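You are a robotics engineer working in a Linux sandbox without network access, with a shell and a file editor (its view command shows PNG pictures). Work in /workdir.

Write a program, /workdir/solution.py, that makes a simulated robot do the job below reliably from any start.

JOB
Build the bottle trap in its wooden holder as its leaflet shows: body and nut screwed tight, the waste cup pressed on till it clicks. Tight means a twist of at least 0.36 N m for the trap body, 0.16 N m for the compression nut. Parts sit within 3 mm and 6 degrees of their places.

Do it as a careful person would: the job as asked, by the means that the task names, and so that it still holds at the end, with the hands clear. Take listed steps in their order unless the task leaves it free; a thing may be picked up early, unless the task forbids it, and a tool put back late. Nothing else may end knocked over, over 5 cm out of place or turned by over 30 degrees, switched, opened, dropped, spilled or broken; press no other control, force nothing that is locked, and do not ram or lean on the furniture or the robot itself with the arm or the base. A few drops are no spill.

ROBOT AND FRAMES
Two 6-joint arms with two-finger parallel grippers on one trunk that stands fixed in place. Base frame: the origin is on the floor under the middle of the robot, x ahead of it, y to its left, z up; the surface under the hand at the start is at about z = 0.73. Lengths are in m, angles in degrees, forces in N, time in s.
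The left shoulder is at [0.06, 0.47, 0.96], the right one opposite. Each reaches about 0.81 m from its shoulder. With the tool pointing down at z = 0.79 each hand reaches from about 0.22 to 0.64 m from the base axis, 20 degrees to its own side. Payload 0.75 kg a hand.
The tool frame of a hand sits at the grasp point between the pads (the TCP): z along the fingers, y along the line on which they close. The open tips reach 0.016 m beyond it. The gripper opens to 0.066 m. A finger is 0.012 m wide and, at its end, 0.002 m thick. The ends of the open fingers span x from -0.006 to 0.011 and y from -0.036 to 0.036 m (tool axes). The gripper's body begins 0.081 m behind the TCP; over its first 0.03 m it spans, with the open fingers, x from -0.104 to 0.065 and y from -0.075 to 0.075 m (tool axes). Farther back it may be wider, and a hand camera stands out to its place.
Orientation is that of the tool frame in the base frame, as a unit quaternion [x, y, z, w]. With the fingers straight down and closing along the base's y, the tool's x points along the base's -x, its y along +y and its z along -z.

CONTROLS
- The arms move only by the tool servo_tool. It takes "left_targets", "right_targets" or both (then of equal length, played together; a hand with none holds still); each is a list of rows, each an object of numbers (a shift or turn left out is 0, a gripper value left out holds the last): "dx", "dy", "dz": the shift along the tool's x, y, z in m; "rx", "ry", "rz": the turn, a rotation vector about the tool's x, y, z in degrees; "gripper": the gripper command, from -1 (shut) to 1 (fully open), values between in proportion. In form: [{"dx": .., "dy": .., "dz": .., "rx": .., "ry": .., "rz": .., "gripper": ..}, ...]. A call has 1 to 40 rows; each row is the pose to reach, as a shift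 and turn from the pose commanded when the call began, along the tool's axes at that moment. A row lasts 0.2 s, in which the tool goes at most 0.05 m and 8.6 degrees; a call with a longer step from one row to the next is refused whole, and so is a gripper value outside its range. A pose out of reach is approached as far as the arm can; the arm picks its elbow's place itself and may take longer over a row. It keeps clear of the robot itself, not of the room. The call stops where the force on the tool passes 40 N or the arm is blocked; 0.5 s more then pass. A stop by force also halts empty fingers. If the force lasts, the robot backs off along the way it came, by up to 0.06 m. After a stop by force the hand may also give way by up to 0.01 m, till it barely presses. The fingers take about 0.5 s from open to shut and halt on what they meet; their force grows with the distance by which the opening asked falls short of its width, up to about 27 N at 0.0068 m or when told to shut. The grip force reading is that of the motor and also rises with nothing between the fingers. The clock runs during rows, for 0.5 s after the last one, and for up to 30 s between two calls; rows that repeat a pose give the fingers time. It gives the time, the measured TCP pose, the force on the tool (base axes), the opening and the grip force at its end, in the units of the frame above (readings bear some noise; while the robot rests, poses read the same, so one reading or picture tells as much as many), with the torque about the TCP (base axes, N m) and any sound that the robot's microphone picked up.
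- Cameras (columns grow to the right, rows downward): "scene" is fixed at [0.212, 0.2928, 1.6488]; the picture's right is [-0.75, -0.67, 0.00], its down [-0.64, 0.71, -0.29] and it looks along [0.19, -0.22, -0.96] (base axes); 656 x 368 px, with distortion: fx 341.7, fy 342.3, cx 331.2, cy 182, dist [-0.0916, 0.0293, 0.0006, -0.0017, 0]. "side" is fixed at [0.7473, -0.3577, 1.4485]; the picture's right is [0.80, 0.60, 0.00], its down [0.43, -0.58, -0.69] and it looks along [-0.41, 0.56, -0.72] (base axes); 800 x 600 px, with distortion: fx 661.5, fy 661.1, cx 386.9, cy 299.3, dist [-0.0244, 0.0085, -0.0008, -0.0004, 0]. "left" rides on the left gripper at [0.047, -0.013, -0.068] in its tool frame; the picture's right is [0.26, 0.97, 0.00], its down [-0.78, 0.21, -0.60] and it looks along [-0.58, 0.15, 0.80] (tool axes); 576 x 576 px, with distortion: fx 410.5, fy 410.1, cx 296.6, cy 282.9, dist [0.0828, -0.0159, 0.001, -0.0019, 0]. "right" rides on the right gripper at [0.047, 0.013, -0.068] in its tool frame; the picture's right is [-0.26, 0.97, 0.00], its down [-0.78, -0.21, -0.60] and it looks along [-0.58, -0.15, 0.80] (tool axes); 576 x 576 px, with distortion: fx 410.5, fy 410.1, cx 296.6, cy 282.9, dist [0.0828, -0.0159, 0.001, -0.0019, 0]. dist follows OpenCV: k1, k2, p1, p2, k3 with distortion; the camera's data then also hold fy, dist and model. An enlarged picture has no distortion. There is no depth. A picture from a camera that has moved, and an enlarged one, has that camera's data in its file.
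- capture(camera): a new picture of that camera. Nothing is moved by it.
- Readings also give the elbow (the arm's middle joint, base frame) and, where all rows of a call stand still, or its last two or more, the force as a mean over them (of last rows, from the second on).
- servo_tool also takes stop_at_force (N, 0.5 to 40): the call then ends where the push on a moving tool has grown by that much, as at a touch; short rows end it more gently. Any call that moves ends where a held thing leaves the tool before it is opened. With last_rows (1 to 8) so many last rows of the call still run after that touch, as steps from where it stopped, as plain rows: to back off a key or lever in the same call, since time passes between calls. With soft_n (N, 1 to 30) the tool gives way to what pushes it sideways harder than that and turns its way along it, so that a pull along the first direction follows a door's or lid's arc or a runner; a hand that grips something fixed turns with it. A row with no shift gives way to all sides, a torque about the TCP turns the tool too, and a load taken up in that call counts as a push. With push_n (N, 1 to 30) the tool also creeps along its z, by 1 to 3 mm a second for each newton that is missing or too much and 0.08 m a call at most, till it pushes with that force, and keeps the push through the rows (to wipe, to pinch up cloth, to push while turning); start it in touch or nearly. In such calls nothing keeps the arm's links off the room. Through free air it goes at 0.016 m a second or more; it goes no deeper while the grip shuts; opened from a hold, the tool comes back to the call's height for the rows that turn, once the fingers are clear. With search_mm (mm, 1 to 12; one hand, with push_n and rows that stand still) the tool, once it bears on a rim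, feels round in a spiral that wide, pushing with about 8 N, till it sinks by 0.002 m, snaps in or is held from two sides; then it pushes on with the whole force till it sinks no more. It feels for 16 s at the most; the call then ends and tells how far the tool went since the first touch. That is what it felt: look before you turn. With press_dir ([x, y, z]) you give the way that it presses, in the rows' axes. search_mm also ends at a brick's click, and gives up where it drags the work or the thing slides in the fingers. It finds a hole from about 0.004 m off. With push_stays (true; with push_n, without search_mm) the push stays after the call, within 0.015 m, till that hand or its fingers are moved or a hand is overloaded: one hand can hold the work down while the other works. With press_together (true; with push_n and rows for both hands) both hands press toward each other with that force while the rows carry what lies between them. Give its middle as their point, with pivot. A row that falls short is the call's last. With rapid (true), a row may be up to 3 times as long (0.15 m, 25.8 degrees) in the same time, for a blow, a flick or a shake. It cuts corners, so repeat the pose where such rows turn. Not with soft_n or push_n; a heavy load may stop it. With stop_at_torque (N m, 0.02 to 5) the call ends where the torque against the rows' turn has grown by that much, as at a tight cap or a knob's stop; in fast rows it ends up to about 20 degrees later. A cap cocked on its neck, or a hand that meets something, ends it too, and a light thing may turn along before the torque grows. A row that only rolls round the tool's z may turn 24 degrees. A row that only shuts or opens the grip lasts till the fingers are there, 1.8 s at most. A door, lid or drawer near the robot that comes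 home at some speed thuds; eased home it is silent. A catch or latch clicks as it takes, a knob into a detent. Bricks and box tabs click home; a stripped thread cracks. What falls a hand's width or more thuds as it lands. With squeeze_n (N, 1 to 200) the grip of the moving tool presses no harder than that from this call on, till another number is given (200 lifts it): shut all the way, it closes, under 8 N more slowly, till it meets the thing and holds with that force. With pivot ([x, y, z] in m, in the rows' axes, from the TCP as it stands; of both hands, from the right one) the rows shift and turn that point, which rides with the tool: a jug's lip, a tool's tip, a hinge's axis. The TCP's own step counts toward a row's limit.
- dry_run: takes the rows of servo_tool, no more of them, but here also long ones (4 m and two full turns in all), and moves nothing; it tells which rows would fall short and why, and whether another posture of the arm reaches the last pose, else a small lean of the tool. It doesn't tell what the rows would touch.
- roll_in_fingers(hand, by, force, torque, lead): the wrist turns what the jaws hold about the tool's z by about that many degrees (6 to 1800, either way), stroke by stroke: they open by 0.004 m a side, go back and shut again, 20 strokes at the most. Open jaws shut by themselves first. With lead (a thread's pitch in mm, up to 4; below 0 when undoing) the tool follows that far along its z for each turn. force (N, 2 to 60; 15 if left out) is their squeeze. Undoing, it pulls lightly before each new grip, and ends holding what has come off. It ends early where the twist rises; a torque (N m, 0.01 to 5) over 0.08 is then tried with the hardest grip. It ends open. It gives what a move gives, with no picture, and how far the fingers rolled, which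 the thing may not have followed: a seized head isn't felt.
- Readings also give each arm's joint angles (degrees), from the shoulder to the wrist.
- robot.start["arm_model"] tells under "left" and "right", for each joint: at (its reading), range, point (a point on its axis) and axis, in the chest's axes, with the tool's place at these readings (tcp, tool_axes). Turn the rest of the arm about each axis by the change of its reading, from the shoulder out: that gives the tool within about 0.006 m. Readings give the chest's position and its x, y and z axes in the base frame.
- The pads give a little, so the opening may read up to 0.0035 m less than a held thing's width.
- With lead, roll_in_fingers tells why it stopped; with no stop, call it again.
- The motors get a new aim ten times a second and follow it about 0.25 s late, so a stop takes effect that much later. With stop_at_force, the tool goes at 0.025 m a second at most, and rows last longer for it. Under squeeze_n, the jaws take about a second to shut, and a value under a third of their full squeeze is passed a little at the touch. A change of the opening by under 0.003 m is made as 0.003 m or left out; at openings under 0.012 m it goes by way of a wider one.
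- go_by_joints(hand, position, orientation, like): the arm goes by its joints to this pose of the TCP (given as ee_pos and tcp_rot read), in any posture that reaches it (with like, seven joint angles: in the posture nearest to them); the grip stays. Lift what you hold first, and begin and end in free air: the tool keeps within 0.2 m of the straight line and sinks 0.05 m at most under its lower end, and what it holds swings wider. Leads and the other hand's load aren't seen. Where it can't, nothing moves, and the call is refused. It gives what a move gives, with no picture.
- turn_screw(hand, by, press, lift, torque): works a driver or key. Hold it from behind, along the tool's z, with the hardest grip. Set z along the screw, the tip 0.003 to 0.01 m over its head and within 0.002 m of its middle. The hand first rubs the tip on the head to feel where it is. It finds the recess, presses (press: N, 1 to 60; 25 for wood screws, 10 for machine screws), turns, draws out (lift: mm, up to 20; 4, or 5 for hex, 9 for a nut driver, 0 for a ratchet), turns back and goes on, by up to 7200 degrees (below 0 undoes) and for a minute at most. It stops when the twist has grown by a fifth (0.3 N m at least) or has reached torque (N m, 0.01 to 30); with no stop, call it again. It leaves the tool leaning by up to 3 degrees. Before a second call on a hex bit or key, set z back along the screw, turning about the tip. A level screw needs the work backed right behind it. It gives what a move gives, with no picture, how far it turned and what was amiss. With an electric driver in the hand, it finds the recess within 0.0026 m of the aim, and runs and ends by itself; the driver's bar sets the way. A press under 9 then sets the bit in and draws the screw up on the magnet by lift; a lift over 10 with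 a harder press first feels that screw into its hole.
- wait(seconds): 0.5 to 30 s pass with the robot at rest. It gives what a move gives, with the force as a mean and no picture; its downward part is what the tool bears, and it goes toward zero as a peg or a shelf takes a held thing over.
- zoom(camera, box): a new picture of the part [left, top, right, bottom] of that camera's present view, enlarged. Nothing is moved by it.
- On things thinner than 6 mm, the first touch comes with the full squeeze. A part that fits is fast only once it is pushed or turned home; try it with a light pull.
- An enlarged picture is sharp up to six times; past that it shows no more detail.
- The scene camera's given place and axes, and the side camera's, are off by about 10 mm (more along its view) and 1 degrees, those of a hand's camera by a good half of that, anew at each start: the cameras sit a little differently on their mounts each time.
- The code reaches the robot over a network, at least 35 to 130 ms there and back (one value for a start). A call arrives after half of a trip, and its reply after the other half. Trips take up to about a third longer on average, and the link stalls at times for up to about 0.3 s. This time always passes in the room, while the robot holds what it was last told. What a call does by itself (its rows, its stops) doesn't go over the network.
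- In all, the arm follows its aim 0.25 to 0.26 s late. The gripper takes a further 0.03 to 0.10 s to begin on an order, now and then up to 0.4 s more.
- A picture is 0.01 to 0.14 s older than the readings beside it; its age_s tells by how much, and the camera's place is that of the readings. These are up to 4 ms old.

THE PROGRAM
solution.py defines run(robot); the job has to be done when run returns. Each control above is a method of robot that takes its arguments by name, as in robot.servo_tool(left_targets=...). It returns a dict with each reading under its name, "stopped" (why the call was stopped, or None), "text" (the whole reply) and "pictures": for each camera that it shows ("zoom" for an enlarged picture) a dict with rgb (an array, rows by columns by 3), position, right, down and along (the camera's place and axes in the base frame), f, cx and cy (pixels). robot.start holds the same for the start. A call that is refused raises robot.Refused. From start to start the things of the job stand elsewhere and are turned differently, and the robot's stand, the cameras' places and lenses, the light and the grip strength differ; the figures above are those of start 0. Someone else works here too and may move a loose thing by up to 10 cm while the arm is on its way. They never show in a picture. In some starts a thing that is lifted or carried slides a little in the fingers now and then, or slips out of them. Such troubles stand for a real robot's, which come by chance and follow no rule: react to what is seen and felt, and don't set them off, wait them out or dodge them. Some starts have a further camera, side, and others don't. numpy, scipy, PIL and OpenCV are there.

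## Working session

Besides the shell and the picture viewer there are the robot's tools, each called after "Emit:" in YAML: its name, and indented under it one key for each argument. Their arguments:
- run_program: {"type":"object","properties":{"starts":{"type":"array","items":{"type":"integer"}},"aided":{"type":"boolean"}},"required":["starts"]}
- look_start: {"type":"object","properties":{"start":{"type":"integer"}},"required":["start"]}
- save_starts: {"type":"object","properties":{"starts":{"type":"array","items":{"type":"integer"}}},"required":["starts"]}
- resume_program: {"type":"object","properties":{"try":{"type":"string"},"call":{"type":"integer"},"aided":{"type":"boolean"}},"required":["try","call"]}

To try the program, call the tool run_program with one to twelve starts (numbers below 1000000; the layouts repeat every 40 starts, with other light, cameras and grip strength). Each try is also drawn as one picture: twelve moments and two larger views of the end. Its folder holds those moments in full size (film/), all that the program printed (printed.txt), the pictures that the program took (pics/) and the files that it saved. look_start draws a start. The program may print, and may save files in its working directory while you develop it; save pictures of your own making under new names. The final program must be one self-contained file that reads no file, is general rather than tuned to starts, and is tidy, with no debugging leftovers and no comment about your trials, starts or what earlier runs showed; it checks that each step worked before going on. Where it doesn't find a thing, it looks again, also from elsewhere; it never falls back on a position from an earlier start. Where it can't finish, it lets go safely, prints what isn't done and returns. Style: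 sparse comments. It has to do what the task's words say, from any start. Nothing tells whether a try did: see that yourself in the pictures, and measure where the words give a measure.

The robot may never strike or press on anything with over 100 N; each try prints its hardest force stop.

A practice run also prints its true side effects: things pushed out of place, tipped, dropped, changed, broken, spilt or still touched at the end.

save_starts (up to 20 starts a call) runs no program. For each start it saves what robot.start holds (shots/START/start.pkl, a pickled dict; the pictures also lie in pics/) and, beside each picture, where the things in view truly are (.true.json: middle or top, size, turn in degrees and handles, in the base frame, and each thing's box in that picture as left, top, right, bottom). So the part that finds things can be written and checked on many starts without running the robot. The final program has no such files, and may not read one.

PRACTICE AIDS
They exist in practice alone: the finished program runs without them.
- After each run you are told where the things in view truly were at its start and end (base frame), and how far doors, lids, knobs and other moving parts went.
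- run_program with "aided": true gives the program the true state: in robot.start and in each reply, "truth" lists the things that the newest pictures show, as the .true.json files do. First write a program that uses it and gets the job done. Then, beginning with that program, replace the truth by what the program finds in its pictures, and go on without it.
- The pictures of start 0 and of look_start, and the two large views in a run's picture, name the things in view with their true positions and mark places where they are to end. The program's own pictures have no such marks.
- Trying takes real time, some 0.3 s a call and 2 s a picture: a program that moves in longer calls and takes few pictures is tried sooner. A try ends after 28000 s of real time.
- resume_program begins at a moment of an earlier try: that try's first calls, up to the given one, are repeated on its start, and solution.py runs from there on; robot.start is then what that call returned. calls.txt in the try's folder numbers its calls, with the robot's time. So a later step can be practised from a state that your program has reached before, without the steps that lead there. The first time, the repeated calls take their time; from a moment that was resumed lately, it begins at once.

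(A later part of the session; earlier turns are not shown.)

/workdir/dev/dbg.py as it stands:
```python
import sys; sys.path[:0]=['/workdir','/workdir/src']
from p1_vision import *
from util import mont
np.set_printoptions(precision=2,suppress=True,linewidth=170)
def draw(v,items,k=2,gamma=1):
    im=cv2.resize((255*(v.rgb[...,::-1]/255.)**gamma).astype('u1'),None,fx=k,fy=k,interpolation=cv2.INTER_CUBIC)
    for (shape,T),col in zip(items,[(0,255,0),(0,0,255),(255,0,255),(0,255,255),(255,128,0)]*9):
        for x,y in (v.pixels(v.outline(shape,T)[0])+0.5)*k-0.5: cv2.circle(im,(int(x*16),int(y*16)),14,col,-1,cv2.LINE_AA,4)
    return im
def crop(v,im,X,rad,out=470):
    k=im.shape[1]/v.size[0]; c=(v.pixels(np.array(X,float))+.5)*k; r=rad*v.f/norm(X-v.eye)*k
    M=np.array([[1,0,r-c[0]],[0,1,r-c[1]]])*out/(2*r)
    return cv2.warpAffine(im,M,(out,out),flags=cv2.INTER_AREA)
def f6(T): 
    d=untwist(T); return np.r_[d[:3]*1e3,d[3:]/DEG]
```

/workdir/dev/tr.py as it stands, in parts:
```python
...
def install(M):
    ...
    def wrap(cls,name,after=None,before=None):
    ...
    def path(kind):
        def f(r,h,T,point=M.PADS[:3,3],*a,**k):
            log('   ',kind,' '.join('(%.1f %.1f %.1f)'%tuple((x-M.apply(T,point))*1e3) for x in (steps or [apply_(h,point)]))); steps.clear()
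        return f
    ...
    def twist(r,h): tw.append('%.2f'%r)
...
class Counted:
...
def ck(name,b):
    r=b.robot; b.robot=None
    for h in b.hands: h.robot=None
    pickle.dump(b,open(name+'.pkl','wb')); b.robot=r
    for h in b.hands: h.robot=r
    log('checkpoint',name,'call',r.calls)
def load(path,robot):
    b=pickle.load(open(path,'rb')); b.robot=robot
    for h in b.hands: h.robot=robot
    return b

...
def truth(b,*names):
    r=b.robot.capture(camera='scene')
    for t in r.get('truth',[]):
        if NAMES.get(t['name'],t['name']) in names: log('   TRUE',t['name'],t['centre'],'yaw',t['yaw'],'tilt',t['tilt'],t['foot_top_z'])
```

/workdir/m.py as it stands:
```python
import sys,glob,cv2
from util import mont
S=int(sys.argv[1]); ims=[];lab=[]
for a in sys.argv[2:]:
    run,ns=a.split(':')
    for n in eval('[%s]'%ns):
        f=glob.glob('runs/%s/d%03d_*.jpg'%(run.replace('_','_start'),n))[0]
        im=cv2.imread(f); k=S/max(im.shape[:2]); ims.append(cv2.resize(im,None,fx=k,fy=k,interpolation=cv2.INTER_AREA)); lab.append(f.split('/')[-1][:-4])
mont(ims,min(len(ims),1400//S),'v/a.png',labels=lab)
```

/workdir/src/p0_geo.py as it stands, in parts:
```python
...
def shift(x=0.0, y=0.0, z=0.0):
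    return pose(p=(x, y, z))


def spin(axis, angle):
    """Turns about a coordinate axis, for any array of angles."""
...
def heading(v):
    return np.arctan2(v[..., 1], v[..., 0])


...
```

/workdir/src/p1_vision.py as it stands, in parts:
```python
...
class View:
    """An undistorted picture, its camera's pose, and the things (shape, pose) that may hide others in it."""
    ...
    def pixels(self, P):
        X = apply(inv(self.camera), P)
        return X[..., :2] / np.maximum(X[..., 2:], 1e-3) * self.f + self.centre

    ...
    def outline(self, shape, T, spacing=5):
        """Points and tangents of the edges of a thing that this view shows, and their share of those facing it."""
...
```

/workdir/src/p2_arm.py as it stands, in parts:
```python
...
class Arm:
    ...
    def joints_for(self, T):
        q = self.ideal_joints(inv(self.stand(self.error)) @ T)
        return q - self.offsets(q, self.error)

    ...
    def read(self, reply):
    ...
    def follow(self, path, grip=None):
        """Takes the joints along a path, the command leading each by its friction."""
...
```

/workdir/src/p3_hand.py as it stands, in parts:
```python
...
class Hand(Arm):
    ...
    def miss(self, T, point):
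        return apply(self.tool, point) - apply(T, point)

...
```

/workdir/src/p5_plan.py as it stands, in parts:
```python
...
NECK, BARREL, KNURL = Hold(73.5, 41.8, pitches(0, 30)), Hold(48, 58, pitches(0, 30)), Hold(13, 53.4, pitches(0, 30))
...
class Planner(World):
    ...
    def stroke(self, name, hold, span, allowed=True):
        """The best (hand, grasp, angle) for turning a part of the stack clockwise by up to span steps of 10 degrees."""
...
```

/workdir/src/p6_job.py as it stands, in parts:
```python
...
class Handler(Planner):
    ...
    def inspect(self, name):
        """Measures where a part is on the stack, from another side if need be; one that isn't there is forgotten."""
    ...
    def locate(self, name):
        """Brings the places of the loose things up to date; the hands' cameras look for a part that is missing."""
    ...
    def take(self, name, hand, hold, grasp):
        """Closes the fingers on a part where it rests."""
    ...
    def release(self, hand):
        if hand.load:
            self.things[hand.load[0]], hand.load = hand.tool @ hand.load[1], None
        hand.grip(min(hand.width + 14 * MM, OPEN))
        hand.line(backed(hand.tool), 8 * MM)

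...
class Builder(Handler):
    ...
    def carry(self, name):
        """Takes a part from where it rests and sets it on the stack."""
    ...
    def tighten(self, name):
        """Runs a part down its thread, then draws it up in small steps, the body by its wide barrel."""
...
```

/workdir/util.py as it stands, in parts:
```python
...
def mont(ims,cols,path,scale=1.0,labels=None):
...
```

```bash
cd /workdir && sed -n '/^take body/,/^checkpoint body/p' runs/059_start10/log.txt | cut -c1-220
```

```text
take body left w 42 lean 45 [16.7 62.7 54.5 55.  61.2 11.5] t=357 c=206
  see spot body d [ 1.  -1.9  0.5 -1.7 -0.2 -1.1] at [518.8 125.  758.5] lean 90.0 0.79 428 sh 0.72 #21 tone 0.63 -0.30
  see spot body d [-0.4  0.3 -0.3  0.2 -0.1  1.6] at [518.7 124.6 758.8] lean 90.2 0.72 315 sh 0.60 #22 tone 0.63 -0.31
    settle (-0.1 0.7 -0.6)
    lower (-0.1 0.3 -2.5)
    settle (-0.1 0.3 -1.7)
    grip 0.0 -> 40.8 30N
  see check_load body d [-0.7 -0.6  0.1 -1.  -0.4  7. ] at [517.7 124.9 801.9] lean 89.1 0.65 233 sh 0.49 #23 tone 0.64 -0.31
   load w 40.8 [73.5  1.6 40.6] yaw 115.7
insert body t=387 c=220
  see check_load body d [-0.2 -0.3 -0.1 -0.   0.1 -0.4] at [434.    0.1 821.8] lean 0.5 0.59 237 sh 0.51 #24 tone -0.05 -0.32
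   load w 40.8 [73.4  1.6 40.9] yaw 139.3
    settle (-0.5 0.1 -2.1)
    lower (-0.1 0.3 4.5) (0.7 -2.4 3.7) (-0.9 1.7 -1.2)
    lower (-0.9 1.7 -1.2)
    lower (-0.2 -0.3 -0.2)
    grip 54.8 -> 54.7 0N
  see inspect body d [-0.1 -0.2 -1.2  0.4 -0.3 -8.3] at [435.6   0.2 791.3] lean 0.6 0.72 574 sh 1.00 #25 tone 0.25 -0.31
  inspect body [52.1  0.8  0. ] t=421 c=235
  stroke body right 140
take body right w 42 lean 20 [-44.   54.7  38.9 -19.4  83.9  75.3] t=421 c=235
  see spot body d [ 1.   1.  -0.   0.1  0.   1.3] at [435.    0.6 791.3] lean 0.1 0.75 477 sh 0.83 #26 tone 0.18 -0.10
  see spot body d [-0.   0.1  0.3  0.1  0.  -0. ] at [435.    0.6 791.6] lean 0.1 0.75 588 sh 0.88 #27 tone 0.15 -0.10
    settle (0.5 -0.2 1.1)
    lower (0.6 -0.6 2.1) (-0.3 -0.4 -2.2)
    settle (-0.3 -0.4 -1.4)
    grip 0.0 -> 40.1 30N
    wind 140.0 torques 0.03 0.01 0.04 0.03 0.00 0.07 -0.00 -0.01 -0.01 w 40.1 F [-14.4 -22.7  -0.1]
    grip 53.8 -> 54.1 0N
    settle (-0.4 -0.3 0.4)
    grip 0.0 -> 40.1 30N
    wind 140.0 torques 0.02 0.00 0.03 0.00 0.03 0.00 -0.03 0.04 -0.02 w 40.1 F [-13.9 -21.9  -0.3]
    grip 53.8 -> 54.1 0N
    settle (-0.3 -0.5 -0.9)
    grip 0.0 -> 40.5 30N
    wind 140.0 torques 0.03 0.08 0.01 0.05 0.06 0.10 0.08 0.08 0.02 w 40.5 F [-14.2 -23.6  -0.3]
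    grip 53.8 -> 53.7 0N
    settle (-0.3 0.1 -0.1)
    grip 0.0 -> 39.8 30N
    wind 140.0 torques 0.03 0.03 -0.03 -0.00 0.01 -0.00 -0.03 0.03 -0.02 w 39.8 F [-14.1 -22.9   0.3]
    grip 53.8 -> 53.7 0N
    settle (-0.1 -0.0 -0.4)
    grip 0.0 -> 40.5 30N
    wind 140.0 torques 0.07 -0.02 0.04 0.02 0.01 0.04 0.03 0.05 0.04 w 40.5 F [-13.6 -23.   -0.6]
    grip 53.8 -> 54.4 0N
    settle (-0.3 -0.2 -0.3)
    grip 0.0 -> 40.5 30N
    wind 140.0 torques -0.01 -0.01 0.00 0.01 0.00 0.05 0.03 0.08 0.10 w 40.5 F [ -9.5 -15.1   0.3]
    grip 53.8 -> 53.7 0N
    settle (-0.3 -0.7 -0.3)
    grip 0.0 -> 39.4 30N
    wind 77.77777777777777 torques 0.01 -0.06 0.06 0.03 0.42 w 39.4 F [-11.9 -16.7   0.3]
    grip 53.4 -> 53.4 0N
  see inspect body d [ 0.4  0.7 -0.2 -0.4 -0.2  6.8] at [435.9   0.7 786.3] lean 0.5 0.77 505 sh 0.94 #28 tone 0.04 -0.13
  inspect body [47.1  1.1  0. ] t=637 c=344
  stroke body left 30
take body left w 58 lean 10 [52.  53.  45.7  0.4 70.3 15.6] t=637 c=344
  see spot body d [ 0.5 -0.2 -0.1 -0.2  0.2 -0.8] at [436.4   0.7 786.2] lean 0.3 0.70 532 sh 0.91 #29 tone 0.09 -0.32
  see spot body d [-0.8 -0.6  0.1 -0.1  0.4 20.1] at [435.9   0.9 786.3] lean 0.4 0.73 616 sh 0.97 #30 tone -0.23 -0.33
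    settle (0.5 0.0 0.7)
    lower (-0.4 0.4 -3.9)
    settle (0.4 -0.2 -2.1) (0.5 -0.9 0.3)
    grip 0.0 -> 56.8 30N
    wind 10.0 torques 0.18 0.30 0.47 0.65 w 56.4 F [-14.8  19.8   2.6]
    grip 66.0 -> 66.0 0N
  see inspect body d [  0.2  -0.1  -0.3  -0.2   0.2 -12.8] at [436.4   0.3 785.9] lean 0.3 0.71 515 sh 0.94 #31 tone -0.12 -0.32
  inspect body [46.6  1.2  0. ] t=686 c=369
checkpoint body call 369
```

```bash
cd /workdir && cat > t35.py <<'E'
import sys,glob,pickle,re; sys.path[:0]=['dev','src']
import numpy as np, p6_job as M
for d in sorted(glob.glob('runs/05[689]_*')):
    try: f=open(d+'/sees.pkl','rb')
    except: continue
    S=[]
    while True:
        try: S.append(pickle.load(f))
        except EOFError: break
    job=pickle.load(open(d+'/cal.pkl','rb')); H=job.things['holder']
    Y=[(s['caller'][:4],round(M.heading(s['T'][:3,0])/M.DEG,1)) for s in S if s['name']=='body' and s['T'] is not None and abs(s['T'][2,2])>0.9 and np.linalg.norm(s['T'][:2,3]-H[:2,3])<0.02]
    ins=[y for c,y in Y if c=='insp']
    log=open(d+'/log.txt').read(); log=log[log.index('insert body'):log.index('checkpoint body')]
    w=[float(x) for x in re.findall(r'wind (\S+)',log)]
    print(d,'holder %.0f'%(M.heading(H[:3,0])/M.DEG),Y,'\n   turned %.1f'%(M.wrap((ins[0]-ins[-1]-900)*M.DEG)/M.DEG),'cmd %.0f'%sum(w))
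E
python t35.py
```

```text
runs/056_start3 holder 1 [('chec', np.float64(41.8)), ('insp', np.float64(42.3)), ('spot', np.float64(42.6)), ('spot', np.float64(41.8)), ('insp', np.float64(-144.7)), ('spot', np.float64(-144.7)), ('spot', np.float64(-144.4)), ('insp', np.float64(-151.8))] 
   turned 14.1 cmd 932
runs/056_start6 holder -1 [('chec', np.float64(106.6)), ('insp', np.float64(105.1)), ('spot', np.float64(106.3)), ('spot', np.float64(106.3)), ('insp', np.float64(-87.6)), ('spot', np.float64(-87.4)), ('spot', np.float64(-87.5)), ('insp', np.float64(-87.9))] 
   turned 13.0 cmd 920
runs/056_start7 holder -0 [('chec', np.float64(19.8)), ('insp', np.float64(20.6)), ('spot', np.float64(21.4)), ('spot', np.float64(21.6)), ('insp', np.float64(-172.7)), ('spot', np.float64(-172.4)), ('spot', np.float64(-172.6)), ('insp', np.float64(-173.1))] 
   turned 13.7 cmd 920
runs/056_start8 holder -0 [('chec', np.float64(116.5)), ('insp', np.float64(122.8)), ('spot', np.float64(122.2)), ('spot', np.float64(121.8)), ('insp', np.float64(-66.4)), ('spot', np.float64(-66.5)), ('spot', np.float64(-66.9)), ('insp', np.float64(-71.4))] 
   turned 14.2 cmd 930
runs/058_start1 holder 0 [('chec', np.float64(80.6)), ('insp', np.float64(81.4)), ('spot', np.float64(82.0)), ('spot', np.float64(80.3)), ('insp', np.float64(-39.7)), ('spot', np.float64(-8.2)), ('spot', np.float64(-6.9)), ('insp', np.float64(-33.8)), ('spot', np.float64(-33.1)), ('spot', np.float64(-33.1)), ('insp', np.float64(-104.1)), ('spot', np.float64(-103.4)), ('spot', np.float64(-103.7)), ('insp', np.float64(-112.3))] 
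   turned 13.7 cmd 928
runs/059_start10 holder -0 [('chec', np.float64(139.3)), ('insp', np.float64(131.7)), ('spot', np.float64(133.0)), ('spot', np.float64(133.0)), ('insp', np.float64(-58.0)), ('spot', np.float64(-58.8)), ('spot', np.float64(-38.7)), ('insp', np.float64(-61.5))] 
   turned 13.2 cmd 928
runs/059_start11 holder 0 [('chec', np.float64(-10.1)), ('insp', np.float64(-7.2)), ('spot', np.float64(-7.9)), ('spot', np.float64(-8.0)), ('insp', np.float64(162.4)), ('spot', np.float64(165.2)), ('spot', np.float64(165.3)), ('insp', np.float64(159.5))] 
   turned 13.3 cmd 930
runs/059_start13 holder -0 [('chec', np.float64(-0.4)), ('insp', np.float64(1.5)), ('spot', np.float64(0.5)), ('spot', np.float64(0.6)), ('insp', np.float64(172.4)), ('spot', np.float64(172.8)), ('spot', np.float64(172.7)), ('insp', np.float64(171.1))] 
   turned 10.4 cmd 928
runs/059_start5 holder -1 [('chec', np.float64(70.7)), ('insp', np.float64(69.5)), ('spot', np.float64(70.2)), ('spot', np.float64(70.2)), ('insp', np.float64(-127.0)), ('spot', np.float64(-126.1)), ('spot', np.float64(-126.3)), ('insp', np.float64(-126.5))] 
   turned 16.0 cmd 943
runs/059_start9 holder -1 [('chec', np.float64(147.8)), ('insp', np.float64(149.5)), ('spot', np.float64(150.0)), ('spot', np.float64(149.6)), ('insp', np.float64(-39.0)), ('spot', np.float64(-39.6)), ('spot', np.float64(-39.4)), ('insp', np.float64(-43.0))] 
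   turned 12.5 cmd 922
```

```bash
cd /workdir && grep "^checkpoint" runs/059_start10/log.txt && cat > solution.py <<'E'
import sys; sys.path[:0]=['/workdir/dev','/workdir/src']
import tr, p6_job as M, numpy as np
from p6_job import *
def run(robot):
    tr.install(M); robot=tr.Counted(robot); robot.calls=197
    job=tr.load('/workdir/runs/059_start10/bowl seal.pkl',robot)
    job.locate('body'); job.carry('body'); tr.ck('placed',job)
    name='body'; yaw=lambda:tr.log('YAW %.1f'%(heading(job.things[name][:3,0])/DEG))
    yaw(); tr.truth(job,'body','bowl')
    hand,grasp,angle=job.stroke(name,NECK,10)
    job.take(name,hand,NECK,spin(2,-angle)@grasp)
    T,centre=job.things[name]@spin(2,-angle)@grasp,job.things[name][:3,3]
    for a in np.arange(10,angle/DEG+1,10)*DEG:
        P=shift(*centre)@spin(2,np.array([a-5*DEG,a]))@shift(*-centre)@T
        hand.follow(hand.joints_for(P)); t=hand.twist()
        tr.log('back %.0f torque %.2f'%(a/DEG,t),hand.miss(P[-1],TIPS)*1e3,hand.reply[hand.side+'_wrist_force'])
        if t<-0.35: break
    job.things[name]=job.things[name]@spin(2,a)
    job.release(hand); job.inspect(name); yaw(); tr.truth(job,'body','bowl')
    job.tighten(name); job.inspect(name); yaw(); tr.truth(job,'body','bowl')
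E
sed -i "s/robot.calls=197/robot.calls=$(grep '^checkpoint bowl seal call' runs/059_start10/log.txt | awk '{print $NF}')/" solution.py; grep calls= solution.py
```

```text
checkpoint cal call 77
checkpoint bowl call 128
checkpoint bowl seal call 192
checkpoint body call 369
checkpoint tube call 429
checkpoint tube seal call 483
checkpoint trouble619 call 619
checkpoint nut call 696
checkpoint cup call 761
checkpoint strainer call 805
checkpoint trouble805 call 805
    tr.install(M); robot=tr.Counted(robot); robot.calls=192
```

Emit:
resume_program:
  try: "059_start10"
  call: 192
  aided: true

```text
start 10: the program ran to its end; ended at 682 s after 200 calls; force stops 0; side effects: none; picture: runs/061_start10/film.png
truly, at the start (base frame, m): trap bowl middle [0.56, -0.007, 0.76], turned -120.0 degrees; bowl seal middle [0.3, 0.019, 0.746], turned -110.0 degrees; inlet tube middle [0.265, -0.163, 0.782], turned -175.0 degrees; tube seal middle [0.273, -0.056, 0.747], turned -110.0 degrees; basket strainer middle [0.341, 0.207, 0.744], turned -70.0 degrees; trap body middle [0.548, 0.141, 0.756], turned 117.0 degrees; compression nut middle [0.399, -0.093, 0.742], turned -156.0 degrees; waste cup middle [0.39, -0.2, 0.749], turned -14.0 degrees; soap tank middle [0.31, 0.31, 0.753], turned -90.0 degrees; drip dish middle [0.395, 0.31, 0.738], turned -90.0 degrees; bristle head middle [0.49, 0.31, 0.749], turned -90.0 degrees; tank cap middle [0.565, 0.31, 0.739], turned -90.0 degrees; seal rest middle [0.288, -0.014, 0.737], turned -20.0 degrees; tube stand middle [0.525, -0.135, 0.747], turned -90.0 degrees
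truly, at the end (base frame, m): trap bowl middle [0.435, -0.01, 0.768], turned -152.0 degrees; bowl seal middle [0.435, -0.009, 0.784], turned -102.0 degrees; inlet tube middle [0.265, -0.163, 0.782], turned -175.0 degrees; tube seal middle [0.258, -0.061, 0.747], turned -87.0 degrees; basket strainer middle [0.341, 0.207, 0.744], turned -70.0 degrees; trap body middle [0.441, -0.02, 0.826], turned -58.0 degrees; compression nut middle [0.399, -0.093, 0.742], turned -156.0 degrees; waste cup middle [0.39, -0.2, 0.749], turned -14.0 degrees; tube stand middle [0.525, -0.135, 0.747], turned -90.0 degrees; seal rest middle [0.262, -0.014, 0.737], turned -5.0 degrees; trap leaflet middle [0.762, 0.027, 0.863], turned -95.0 degrees; green tea towel middle [0.401, 0.659, 0.754], its own corners [[0.395, 0.677, 0.733], [0.489, 0.549, 0.745], [0.32, 0.584, 0.733], [0.361, 0.792, 0.733]], 23% lying open; bristle head middle [0.49, 0.31, 0.749], turned -90.0 degrees; drip dish middle [0.395, 0.31, 0.738], turned -90.0 degrees; soap tank middle [0.31, 0.31, 0.753], turned -90.0 degrees; tank cap middle [0.565, 0.31, 0.739], turned -90.0 degrees
```

```bash
cd /workdir && grep -v "settle\|lower\|grip\|^  see" runs/061_start10/log.txt | cut -c1-200
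```

```text
survey missing set() t=354 c=206
take body left w 42 lean 46 [16.6 62.7 54.6 55.2 61.2 11. ] t=354 c=206
   load w 40.5 [72.6  0.3 40.5] yaw 116.5
insert body t=378 c=221
   load w 40.5 [72.5  0.4 40.9] yaw 139.0
  inspect body [52.   1.6  0. ] t=410 c=239
checkpoint placed call 239
YAW 138.2
   TRUE trap bowl [0.435, -0.01, 0.768] yaw -150.0 tilt 0 [0.738, 0.798]
   TRUE trap body [0.427, -0.001, 0.831] yaw 132.0 tilt 0 [0.791, 0.871]
  stroke body right 100
take body right w 42 lean 20 [-56.3  47.9  51.8  18.3  71.6 -67.2] t=410 c=240
back 10 torque -0.14 [ 0.1 -0.6 -0.6] [15.6, 23.9, 0.4]
back 20 torque -0.72 [ 1.5 -1.1 -0.8] [15.0, 22.7, -0.4]
  inspect body [52.1  1.   0. ] t=450 c=262
YAW 138.4
   TRUE trap bowl [0.435, -0.01, 0.768] yaw -147.0 tilt 0 [0.738, 0.798]
   TRUE trap body [0.426, -0.002, 0.831] yaw 138.0 tilt 0 [0.791, 0.871]
  stroke body right 140
take body right w 42 lean 20 [-44.   53.2  41.7 -19.2  81.5  72.5] t=450 c=263
    wind 140.0 torques -0.14 -0.72 0.02 0.12 0.07 0.04 0.08 0.07 0.07 0.06 0.11 w 40.1 F [-14.5 -26.9   0. ]
    wind 140.0 torques -0.02 -0.01 0.01 0.02 0.01 0.04 0.02 -0.00 0.09 w 40.5 F [-11.7 -19.7   0.1]
    wind 140.0 torques 0.16 0.12 0.06 0.06 0.06 0.06 0.09 0.16 0.18 w 39.4 F [-15.5 -26.4   0.4]
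    wind 140.0 torques 0.05 0.03 0.04 0.03 0.04 0.06 0.11 0.07 0.09 w 40.5 F [-14.5 -24.9  -0.3]
    wind 140.0 torques -0.04 -0.00 0.02 -0.00 -0.02 0.01 0.05 0.07 0.06 w 40.5 F [-13.9 -26.1  -0.1]
    wind 140.0 torques 0.15 0.09 0.08 0.03 0.10 0.13 0.10 0.14 0.10 w 39.4 F [-14.9 -26.3  -0.3]
    wind 93.33333333333331 torques 0.02 0.04 0.05 0.04 0.18 0.26 w 40.5 F [-12.  -17.9   1. ]
  inspect body [47.3  1.1  0. ] t=647 c=371
  stroke body right 30
take body right w 58 lean 10 [-48.   54.8  42.8  -7.9  77.9  49.9] t=647 c=371
    wind 5.0 torques 0.39 0.62 w 57.1 F [-4.9 -5.5  7.3]
  inspect body [47.1  1.2  0. ] t=680 c=391
YAW -58.6
   TRUE trap bowl [0.435, -0.01, 0.768] yaw -152.0 tilt 0 [0.738, 0.798]
   TRUE trap body [0.441, -0.02, 0.826] yaw -58.0 tilt 0 [0.786, 0.866]
```

```bash
cd /workdir && sed -n '128,206p' runs/059_start10/calls.txt | cut -c1-110 | awk '{print $1,$2,$3,$4,$5,$6}' | paste - - - | column -t; python - <<'E'
import pickle,sys; sys.path[:0]=['dev','src']
f=open('runs/059_start10/moves.pkl','rb'); S=[]
while True:
    try: S.append(pickle.load(f))
    except EOFError: break
for i,s in enumerate(S[70:135]): print(i+70,s['side'][0],s['load'],len(s['aims']),'/'.join(s['by'][1:]),end=' | ')
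E
```

```text
70 r None 9 go/watch/inspect | 71 r None 2 watch/inspect/carry | 72 r None 29 go/park/locate | 73 r None 30 go/take/pick | 74 r None 2 take/pick/carry | 75 r None 5 line/take/pick | 76 r None 2 take/pick/carry | 77 r None 4 line/take/pick | 78 r None 3 line/take/pick | 79 r None 4 line/steer/lower | 80 r None 2 grip/take/pick | 81 r None 2 take/pick/carry | 82 r bowl seal 9 line/pick/carry | 83 r bowl seal 2 check_load/pick/carry | 84 r bowl seal 14 go/insert/carry | 85 r bowl seal 2 check_load/insert/carry | 86 r bowl seal 6 line/insert/carry | 87 r bowl seal 4 line/steer/settle | 88 r bowl seal 4 line/steer/settle | 89 r bowl seal 4 line/steer/settle | 90 r bowl seal 4 line/steer/settle | 91 r bowl seal 4 line/steer/settle | 92 r bowl seal 2 check_load/hover/insert | 93 r bowl seal 4 line/steer/settle | 94 r bowl seal 2 check_load/hover/insert | 95 r bowl seal 4 line/steer/settle | 96 r bowl seal 4 line/steer/settle | 97 r bowl seal 2 line/steer/settle | 98 r bowl seal 4 line/steer/settle | 99 r bowl seal 2 check_load/hover/insert | 100 r bowl seal 4 line/steer/settle | 101 r bowl seal 4 line/steer/settle | 102 r bowl seal 2 check_load/hover/insert | 103 r bowl seal 4 line/steer/settle | 104 r bowl seal 2 line/steer/settle | 105 r bowl seal 2 line/steer/settle | 106 r bowl seal 2 line/steer/settle | 107 r bowl seal 2 check_load/hover/insert | 108 r None 2 grip/release/carry | 109 r None 2 release/carry/fit_part | 110 r None 9 line/release/carry | 111 r None 5 go/watch/inspect | 112 r None 2 watch/inspect/carry | 113 r None 27 go/park/locate | 114 l None 25 go/take/pick | 115 l None 2 take/pick/carry | 116 l None 6 line/take/pick | 117 l None 2 take/pick/carry | 118 l None 4 line/take/pick | 119 l None 3 line/take/pick | 120 l None 2 line/steer/lower | 121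 l None 2 grip/take/pick | 122 l None 2 take/pick/carry | 123 l body 9 line/pick/carry | 124 l body 2 check_load/pick/carry | 125 l body 38 go/insert/carry | 126 l body 2 check_load/insert/carry | 127 l body 6 line/insert/carry | 128 l body 2 line/steer/settle | 129 l body 2 line/steer/lower | 130 l body 4 line/steer/lower | 131 l body 4 line/steer/lower | 132 l body 4 line/steer/lower | 133 l None 2 grip/release/carry | 134 l None 2 release/carry/fit_part | bash: column: command not found
```

```bash
cd /workdir && python m.py 460 059_10:5,6,7,8,9,21
```

```text
(no output)
```

View /workdir/v/a.png

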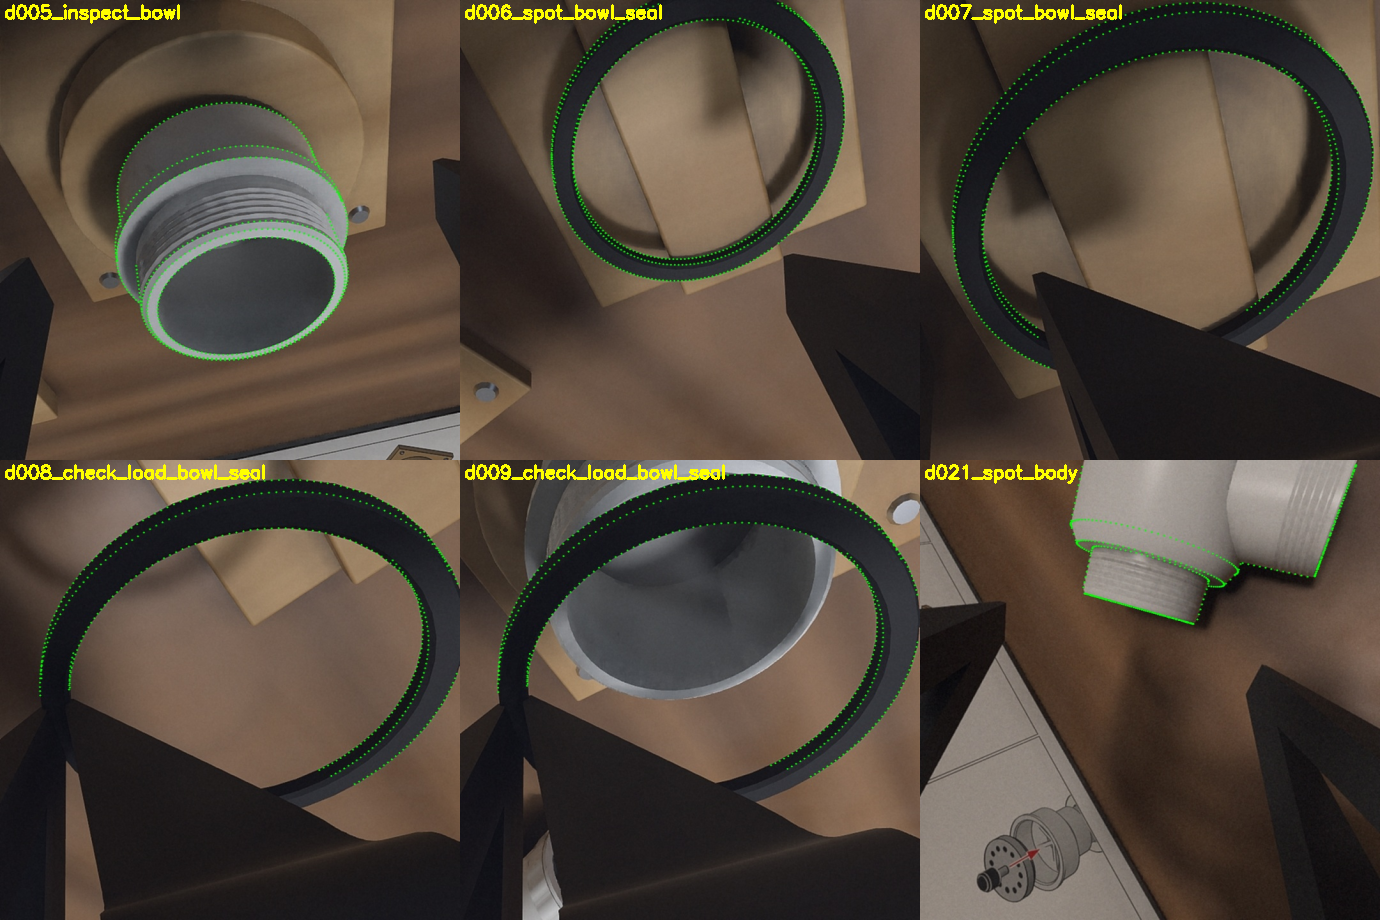

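```bash
cd /workdir && cat dev/sees.py; cat > t36.py <<'E'
import sys,pickle; sys.path[:0]=['dev','src']
import numpy as np, cv2, p6_job as M
from util import mont
d='runs/059_start10'
f=open(d+'/sees.pkl','rb'); S={}
while True:
    try: s=pickle.load(f); S[s['n']]=s
    except EOFError: break
job=pickle.load(open(d+'/bowl.pkl','rb')); ims=[]
for n in (6,7,8):
    s=S[n]; C=s['camera']; rgb=cv2.imdecode(s['jpg'],1)
    v=M.View(dict(rgb=rgb,position=C[:3,3],right=C[:3,0],down=C[:3,1],along=C[:3,2],f=s['f'],cx=s['centre'][0],cy=s['centre'][1]))
    im=rgb[...,::-1].copy()
    for x,y in v.pixels(v.outline(M.SHAPES['seal rest'],job.things['seal rest'])[0]): cv2.circle(im,(int(x),int(y)),2,(0,255,0),-1)
    ims.append(im)
mont(ims,3,'v/a.png',0.8)
E
python t36.py; sed -n '/^take bowl seal/,/^insert/p' runs/059_start10/log.txt | cut -c1-200
```

```text
import sys,pickle,time; sys.path[:0]=['/workdir/dev','/workdir/src']
from p6_job import *
from dbg import *
def records(run,file='sees.pkl'):
    with open(f'/workdir/runs/{run}/{file}','rb') as f:
        while True:
            try: yield pickle.load(f)
            except EOFError: return
def view_of(r):
    C=r['camera']; v=View(dict(rgb=cv2.imdecode(r['jpg'],1),position=C[:3,3],right=C[:3,0],down=C[:3,1],along=C[:3,2],f=r['f'],cx=r['centre'][0],cy=r['centre'][1]),screens=[(SHAPES[s] if isinstance(s,str) else s,P) for s,P in r['screens']])
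    v.backdrop=r['backdrop']; return v
take bowl seal right w 4 lean 10 [-60.7  47.2  75.5   0.5  48.6  -5.2] t=267 c=142
  see spot bowl seal d [-0.1 -0.1  0.7  0.   0.3 -0. ] at [300.9  29.7 744.7] lean 0.2 0.89 549 sh 0.92 #6 tone -0.50 -0.21
  see spot bowl seal d [ 0.1  0.   0.5 -0.   0.1 -0. ] at [301.   29.8 745.2] lean 0.1 0.87 512 sh 0.77 #7 tone -0.66 -0.22
    settle (-1.0 -0.3 -0.9)
    lower (-0.1 0.2 -0.4)
    settle (-0.1 0.2 0.4)
    grip 0.0 -> 2.4 30N
  see check_load bowl seal d [-0.5 -0.3  1.6  1.2  6.3  0.4] at [301.1  29.9 793. ] lean 6.3 0.88 407 sh 0.62 #8 tone -0.77 -0.23
   load w 2.4 [ 4.8 27.4 16.6] yaw 0.5
insert bowl seal t=297 c=156
```

View /workdir/v/a.png

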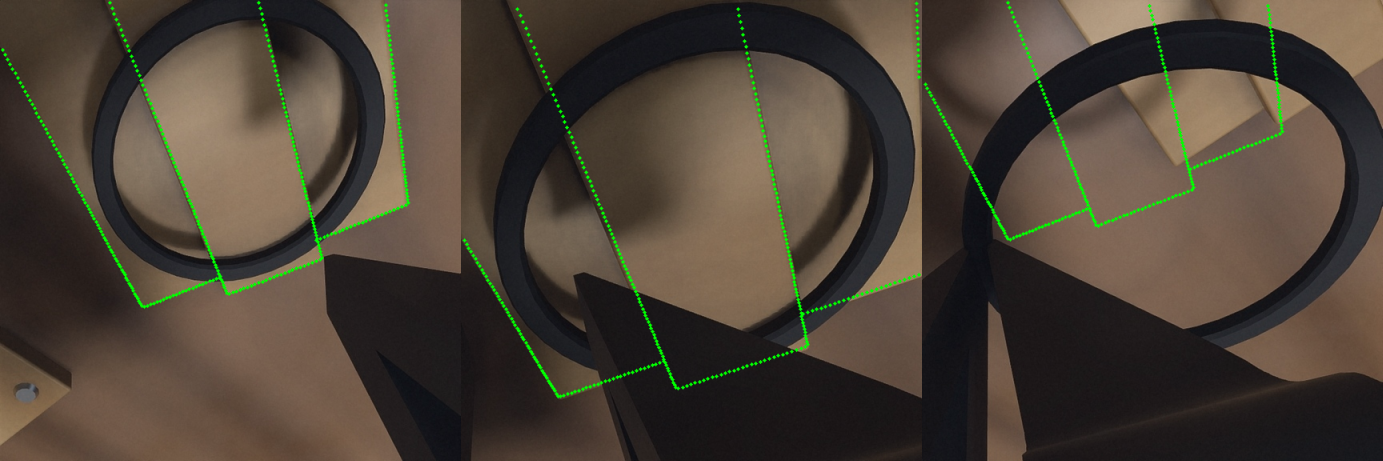

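```bash
cd /workdir && sed -n '142,158p' runs/059_start10/calls.txt | cut -c1-140; printf 'def run(robot):\n    pass\n' > solution.py
```

```text
142 271.5 s zoom
143 279.4 s servo_tool
144 280.6 s servo_tool
145 280.9 s zoom
146 283.2 s servo_tool
147 284.4 s servo_tool
148 284.9 s zoom
149 287.0 s servo_tool
150 288.4 s servo_tool
151 290.0 s servo_tool
152 291.4 s servo_tool
153 292.8 s servo_tool
154 295.4 s servo_tool
155 296.6 s servo_tool
156 296.8 s zoom
157 301.0 s servo_tool
158 302.4 s servo_tool
```

Emit:
resume_program:
  try: "059_start10"
  call: 153

```text
start 10: the program ran to its end; ended at 293 s after 0 calls; force stops 0; side effects: bt oring is still touched; picture: runs/062_start10/film.png
truly, at the start (base frame, m): trap bowl middle [0.56, -0.007, 0.76], turned -120.0 degrees; bowl seal middle [0.3, 0.019, 0.746], turned -110.0 degrees; inlet tube middle [0.265, -0.163, 0.782], turned -175.0 degrees; tube seal middle [0.273, -0.056, 0.747], turned -110.0 degrees; basket strainer middle [0.341, 0.207, 0.744], turned -70.0 degrees; trap body middle [0.548, 0.141, 0.756], turned 117.0 degrees; compression nut middle [0.399, -0.093, 0.742], turned -156.0 degrees; waste cup middle [0.39, -0.2, 0.749], turned -14.0 degrees; soap tank middle [0.31, 0.31, 0.753], turned -90.0 degrees; drip dish middle [0.395, 0.31, 0.738], turned -90.0 degrees; bristle head middle [0.49, 0.31, 0.749], turned -90.0 degrees; tank cap middle [0.565, 0.31, 0.739], turned -90.0 degrees; seal rest middle [0.288, -0.014, 0.737], turned -20.0 degrees; tube stand middle [0.525, -0.135, 0.747], turned -90.0 degrees
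truly, at the end (base frame, m): trap bowl middle [0.435, -0.011, 0.768], turned -150.0 degrees; bowl seal middle [0.3, 0.018, 0.748], turned -108.0 degrees; inlet tube middle [0.265, -0.163, 0.782], turned -175.0 degrees; tube seal middle [0.258, -0.061, 0.747], turned -87.0 degrees; basket strainer middle [0.341, 0.207, 0.744], turned -70.0 degrees; trap body middle [0.548, 0.141, 0.756], turned 117.0 degrees; compression nut middle [0.399, -0.093, 0.742], turned -156.0 degrees; waste cup middle [0.39, -0.2, 0.749], turned -14.0 degrees; seal rest middle [0.262, -0.014, 0.737], turned -5.0 degrees; tube stand middle [0.525, -0.135, 0.747], turned -90.0 degrees; soap tank middle [0.31, 0.31, 0.753], turned -90.0 degrees; drip dish middle [0.395, 0.31, 0.738], turned -90.0 degrees; bristle head middle [0.49, 0.31, 0.749], turned -90.0 degrees; green tea towel middle [0.401, 0.659, 0.754], its own corners [[0.395, 0.677, 0.733], [0.489, 0.549, 0.745], [0.32, 0.584, 0.733], [0.361, 0.792, 0.733]], 23% lying open; tank cap middle [0.565, 0.31, 0.739], turned -90.0 degrees; trap leaflet middle [0.762, 0.027, 0.863], turned -95.0 degrees
```

Emit:
resume_program:
  try: "059_start10"
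  call: 152

```text
start 10: the program ran to its end; ended at 291 s after 0 calls; force stops 0; side effects: none; picture: runs/063_start10/film.png
truly, at the start (base frame, m): trap bowl middle [0.56, -0.007, 0.76], turned -120.0 degrees; bowl seal middle [0.3, 0.019, 0.746], turned -110.0 degrees; inlet tube middle [0.265, -0.163, 0.782], turned -175.0 degrees; tube seal middle [0.273, -0.056, 0.747], turned -110.0 degrees; basket strainer middle [0.341, 0.207, 0.744], turned -70.0 degrees; trap body middle [0.548, 0.141, 0.756], turned 117.0 degrees; compression nut middle [0.399, -0.093, 0.742], turned -156.0 degrees; waste cup middle [0.39, -0.2, 0.749], turned -14.0 degrees; soap tank middle [0.31, 0.31, 0.753], turned -90.0 degrees; drip dish middle [0.395, 0.31, 0.738], turned -90.0 degrees; bristle head middle [0.49, 0.31, 0.749], turned -90.0 degrees; tank cap middle [0.565, 0.31, 0.739], turned -90.0 degrees; seal rest middle [0.288, -0.014, 0.737], turned -20.0 degrees; tube stand middle [0.525, -0.135, 0.747], turned -90.0 degrees
truly, at the end (base frame, m): trap bowl middle [0.435, -0.011, 0.768], turned -150.0 degrees; bowl seal middle [0.3, 0.019, 0.746], turned -110.0 degrees; inlet tube middle [0.265, -0.163, 0.782], turned -175.0 degrees; tube seal middle [0.273, -0.056, 0.747], turned -110.0 degrees; basket strainer middle [0.341, 0.207, 0.744], turned -70.0 degrees; trap body middle [0.548, 0.141, 0.756], turned 117.0 degrees; compression nut middle [0.399, -0.093, 0.742], turned -156.0 degrees; waste cup middle [0.39, -0.2, 0.749], turned -14.0 degrees; seal rest middle [0.288, -0.014, 0.737], turned -20.0 degrees; tube stand middle [0.525, -0.135, 0.747], turned -90.0 degrees; soap tank middle [0.31, 0.31, 0.753], turned -90.0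 degrees; drip dish middle [0.395, 0.31, 0.738], turned -90.0 degrees; bristle head middle [0.49, 0.31, 0.749], turned -90.0 degrees; green tea towel middle [0.401, 0.659, 0.754], its own corners [[0.395, 0.677, 0.733], [0.489, 0.549, 0.745], [0.32, 0.584, 0.733], [0.361, 0.792, 0.733]], 23% lying open; tank cap middle [0.565, 0.31, 0.739], turned -90.0 degrees; trap leaflet middle [0.762, 0.027, 0.863], turned -95.0 degrees
```

```bash
cd /workdir && cat > solution.py <<'E'
def run(robot):
    def show(tag,r):
        t={x['name']:x for x in robot.capture(camera='right').get('truth',[])}
        print(tag,'w %.1f F %.0f'%(r['right_grip_width']*1e3,r['right_gripper_force']),[(n,t[n]['centre'],t[n]['yaw'],t[n]['tilt']) for n in ('bowl seal','seal rest') if n in t])
    def g(w,n=2,**k): return robot.servo_tool(right_targets=[dict(gripper=w/33-1)]*n,**k)
    show('start',g(16.3))
    for i in range(2):
        show('ask 7',g(7)); show('ask 1',g(1)); show('open',g(16.3))
    for i in range(2):
        show('ask 1',g(1)); show('shut',g(0)); show('open',g(16.3))
    for i in range(3):
        show('shut',g(0)); show('open',g(16.3))
E
cat > t37.py <<'E'
import sys,glob,pickle,os; sys.path[:0]=['dev','src']
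import numpy as np, p6_job as M
for d in sorted(glob.glob('runs/0[45]*')):
    try: a,b=(pickle.load(open(d+'/%s.pkl'%n,'rb')) for n in ('cal','cup'))
    except Exception as e: continue
    print(d,[(n,np.round((b.things[n]-a.things[n])[:2,3]*1e3).tolist(),round(M.wrap(M.heading(b.things[n][:3,0])-M.heading(a.things[n][:3,0]),np.pi/2)/M.DEG)) for n in ('seal rest','tube stand') if n in a.things])
E
python t37.py
```

```text
runs/049_start2 [('seal rest', [1.0, 0.0], 0), ('tube stand', [-0.0, -0.0], 0)]
runs/049_start4 [('seal rest', [0.0, 0.0], 0), ('tube stand', [-0.0, 0.0], 0)]
runs/056_start3 [('seal rest', [0.0, 0.0], 0), ('tube stand', [-0.0, -0.0], 0)]
runs/056_start6 [('seal rest', [-0.0, 0.0], 0), ('tube stand', [-0.0, 0.0], 0)]
runs/056_start7 [('seal rest', [-0.0, 0.0], 0), ('tube stand', [-0.0, -0.0], 0)]
runs/056_start8 [('seal rest', [0.0, -0.0], 0), ('tube stand', [-0.0, 0.0], 0)]
runs/058_start1 [('seal rest', [0.0, 1.0], 0), ('tube stand', [-0.0, 0.0], 0)]
runs/059_start10 [('seal rest', [-26.0, 0.0], 16), ('tube stand', [-0.0, 0.0], 0)]
runs/059_start11 [('seal rest', [0.0, -0.0], 0), ('tube stand', [-0.0, -0.0], 0)]
runs/059_start13 [('seal rest', [1.0, 1.0], 0), ('tube stand', [-0.0, 0.0], 0)]
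runs/059_start5 [('seal rest', [-0.0, 1.0], 0), ('tube stand', [-0.0, -0.0], 0)]
runs/059_start9 [('seal rest', [0.0, 0.0], 0), ('tube stand', [-0.0, -0.0], 0)]
```

Emit:
resume_program:
  try: "059_start10"
  call: 152
  aided: true

```text
start 10: the program ran to its end; ended at 314 s after 38 calls; force stops 0; side effects: none; picture: runs/064_start10/film.png
truly, at the start (base frame, m): trap bowl middle [0.56, -0.007, 0.76], turned -120.0 degrees; bowl seal middle [0.3, 0.019, 0.746], turned -110.0 degrees; inlet tube middle [0.265, -0.163, 0.782], turned -175.0 degrees; tube seal middle [0.273, -0.056, 0.747], turned -110.0 degrees; basket strainer middle [0.341, 0.207, 0.744], turned -70.0 degrees; trap body middle [0.548, 0.141, 0.756], turned 117.0 degrees; compression nut middle [0.399, -0.093, 0.742], turned -156.0 degrees; waste cup middle [0.39, -0.2, 0.749], turned -14.0 degrees; soap tank middle [0.31, 0.31, 0.753], turned -90.0 degrees; drip dish middle [0.395, 0.31, 0.738], turned -90.0 degrees; bristle head middle [0.49, 0.31, 0.749], turned -90.0 degrees; tank cap middle [0.565, 0.31, 0.739], turned -90.0 degrees; seal rest middle [0.288, -0.014, 0.737], turned -20.0 degrees; tube stand middle [0.525, -0.135, 0.747], turned -90.0 degrees
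truly, at the end (base frame, m): trap bowl middle [0.435, -0.011, 0.768], turned -150.0 degrees; bowl seal middle [0.301, 0.019, 0.746], turned -107.0 degrees; inlet tube middle [0.265, -0.163, 0.782], turned -175.0 degrees; tube seal middle [0.27, -0.058, 0.747], turned -105.0 degrees; basket strainer middle [0.341, 0.207, 0.744], turned -70.0 degrees; trap body middle [0.548, 0.141, 0.756], turned 117.0 degrees; compression nut middle [0.399, -0.093, 0.742], turned -156.0 degrees; waste cup middle [0.39, -0.2, 0.749], turned -14.0 degrees; seal rest middle [0.284, -0.014, 0.737], turned -18.0 degrees; tube stand middle [0.525, -0.135, 0.747], turned -90.0 degrees; soap tank middle [0.31, 0.31, 0.753], turned -90.0 degrees; drip dish middle [0.395, 0.31, 0.738], turned -90.0 degrees; bristle head middle [0.49, 0.31, 0.749], turned -90.0 degrees; green tea towel middle [0.401, 0.659, 0.754], its own corners [[0.395, 0.677, 0.733], [0.489, 0.549, 0.745], [0.32, 0.584, 0.733], [0.361, 0.792, 0.733]], 23% lying open; tank cap middle [0.565, 0.31, 0.739], turned -90.0 degrees; trap leaflet middle [0.762, 0.027, 0.863], turned -95.0 degrees
start w 16.7 F 0 [('bowl seal', [0.3, 0.019, 0.746], -110.0, 0), ('seal rest', [0.288, -0.014, 0.737], -20.0, 0)]
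ask 7 w 7.5 F 0 [('bowl seal', [0.3, 0.019, 0.746], -110.0, 0), ('seal rest', [0.288, -0.014, 0.737], -20.0, 0)]
ask 1 w 2.7 F 30 [('bowl seal', [0.3, 0.019, 0.747], -109.0, 5), ('seal rest', [0.284, -0.014, 0.737], -18.0, 0)]
open w 16.7 F 0 [('bowl seal', [0.3, 0.019, 0.746], -109.0, 0), ('seal rest', [0.284, -0.014, 0.737], -18.0, 0)]
ask 7 w 7.1 F 0 [('bowl seal', [0.3, 0.019, 0.746], -109.0, 0), ('seal rest', [0.284, -0.014, 0.737], -18.0, 0)]
ask 1 w 2.4 F 30 [('bowl seal', [0.301, 0.019, 0.747], -109.0, 5), ('seal rest', [0.284, -0.014, 0.737], -18.0, 0)]
open w 16.7 F 0 [('bowl seal', [0.301, 0.019, 0.746], -109.0, 0), ('seal rest', [0.284, -0.014, 0.737], -18.0, 0)]
ask 1 w 3.1 F 29 [('bowl seal', [0.301, 0.019, 0.746], -109.0, 1), ('seal rest', [0.284, -0.014, 0.737], -18.0, 0)]
shut w 3.1 F 30 [('bowl seal', [0.301, 0.019, 0.746], -109.0, 1), ('seal rest', [0.284, -0.014, 0.737], -18.0, 0)]
open w 16.3 F 0 [('bowl seal', [0.301, 0.019, 0.746], -108.0, 0), ('seal rest', [0.284, -0.014, 0.737], -18.0, 0)]
ask 1 w 3.1 F 30 [('bowl seal', [0.301, 0.019, 0.746], -108.0, 0), ('seal rest', [0.284, -0.014, 0.737], -18.0, 0)]
shut w 3.1 F 30 [('bowl seal', [0.301, 0.019, 0.746], -108.0, 0), ('seal rest', [0.284, -0.014, 0.737], -18.0, 0)]
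open w 16.0 F 0 [('bowl seal', [0.301, 0.019, 0.746], -108.0, 0), ('seal rest', [0.284, -0.014, 0.737], -18.0, 0)]
shut w 3.1 F 30 [('bowl seal', [0.301, 0.019, 0.746], -108.0, 0), ('seal rest', [0.284, -0.014, 0.737], -18.0, 0)]
open w 16.0 F 0 [('bowl seal', [0.301, 0.019, 0.746], -108.0, 0), ('seal rest', [0.284, -0.014, 0.737], -18.0, 0)]
shut w 3.1 F 30 [('bowl seal', [0.301, 0.019, 0.746], -108.0, 0), ('seal rest', [0.284, -0.014, 0.737], -18.0, 0)]
open w 16.0 F 0 [('bowl seal', [0.301, 0.019, 0.746], -108.0, 0), ('seal rest', [0.284, -0.014, 0.737], -18.0, 0)]
shut w 3.1 F 29 [('bowl seal', [0.301, 0.019, 0.746], -107.0, 0), ('seal rest', [0.284, -0.014, 0.737], -18.0, 0)]
open w 16.0 F 0 [('bowl seal', [0.301, 0.019, 0.746], -107.0, 0), ('seal rest', [0.284, -0.014, 0.737], -18.0, 0)]
```

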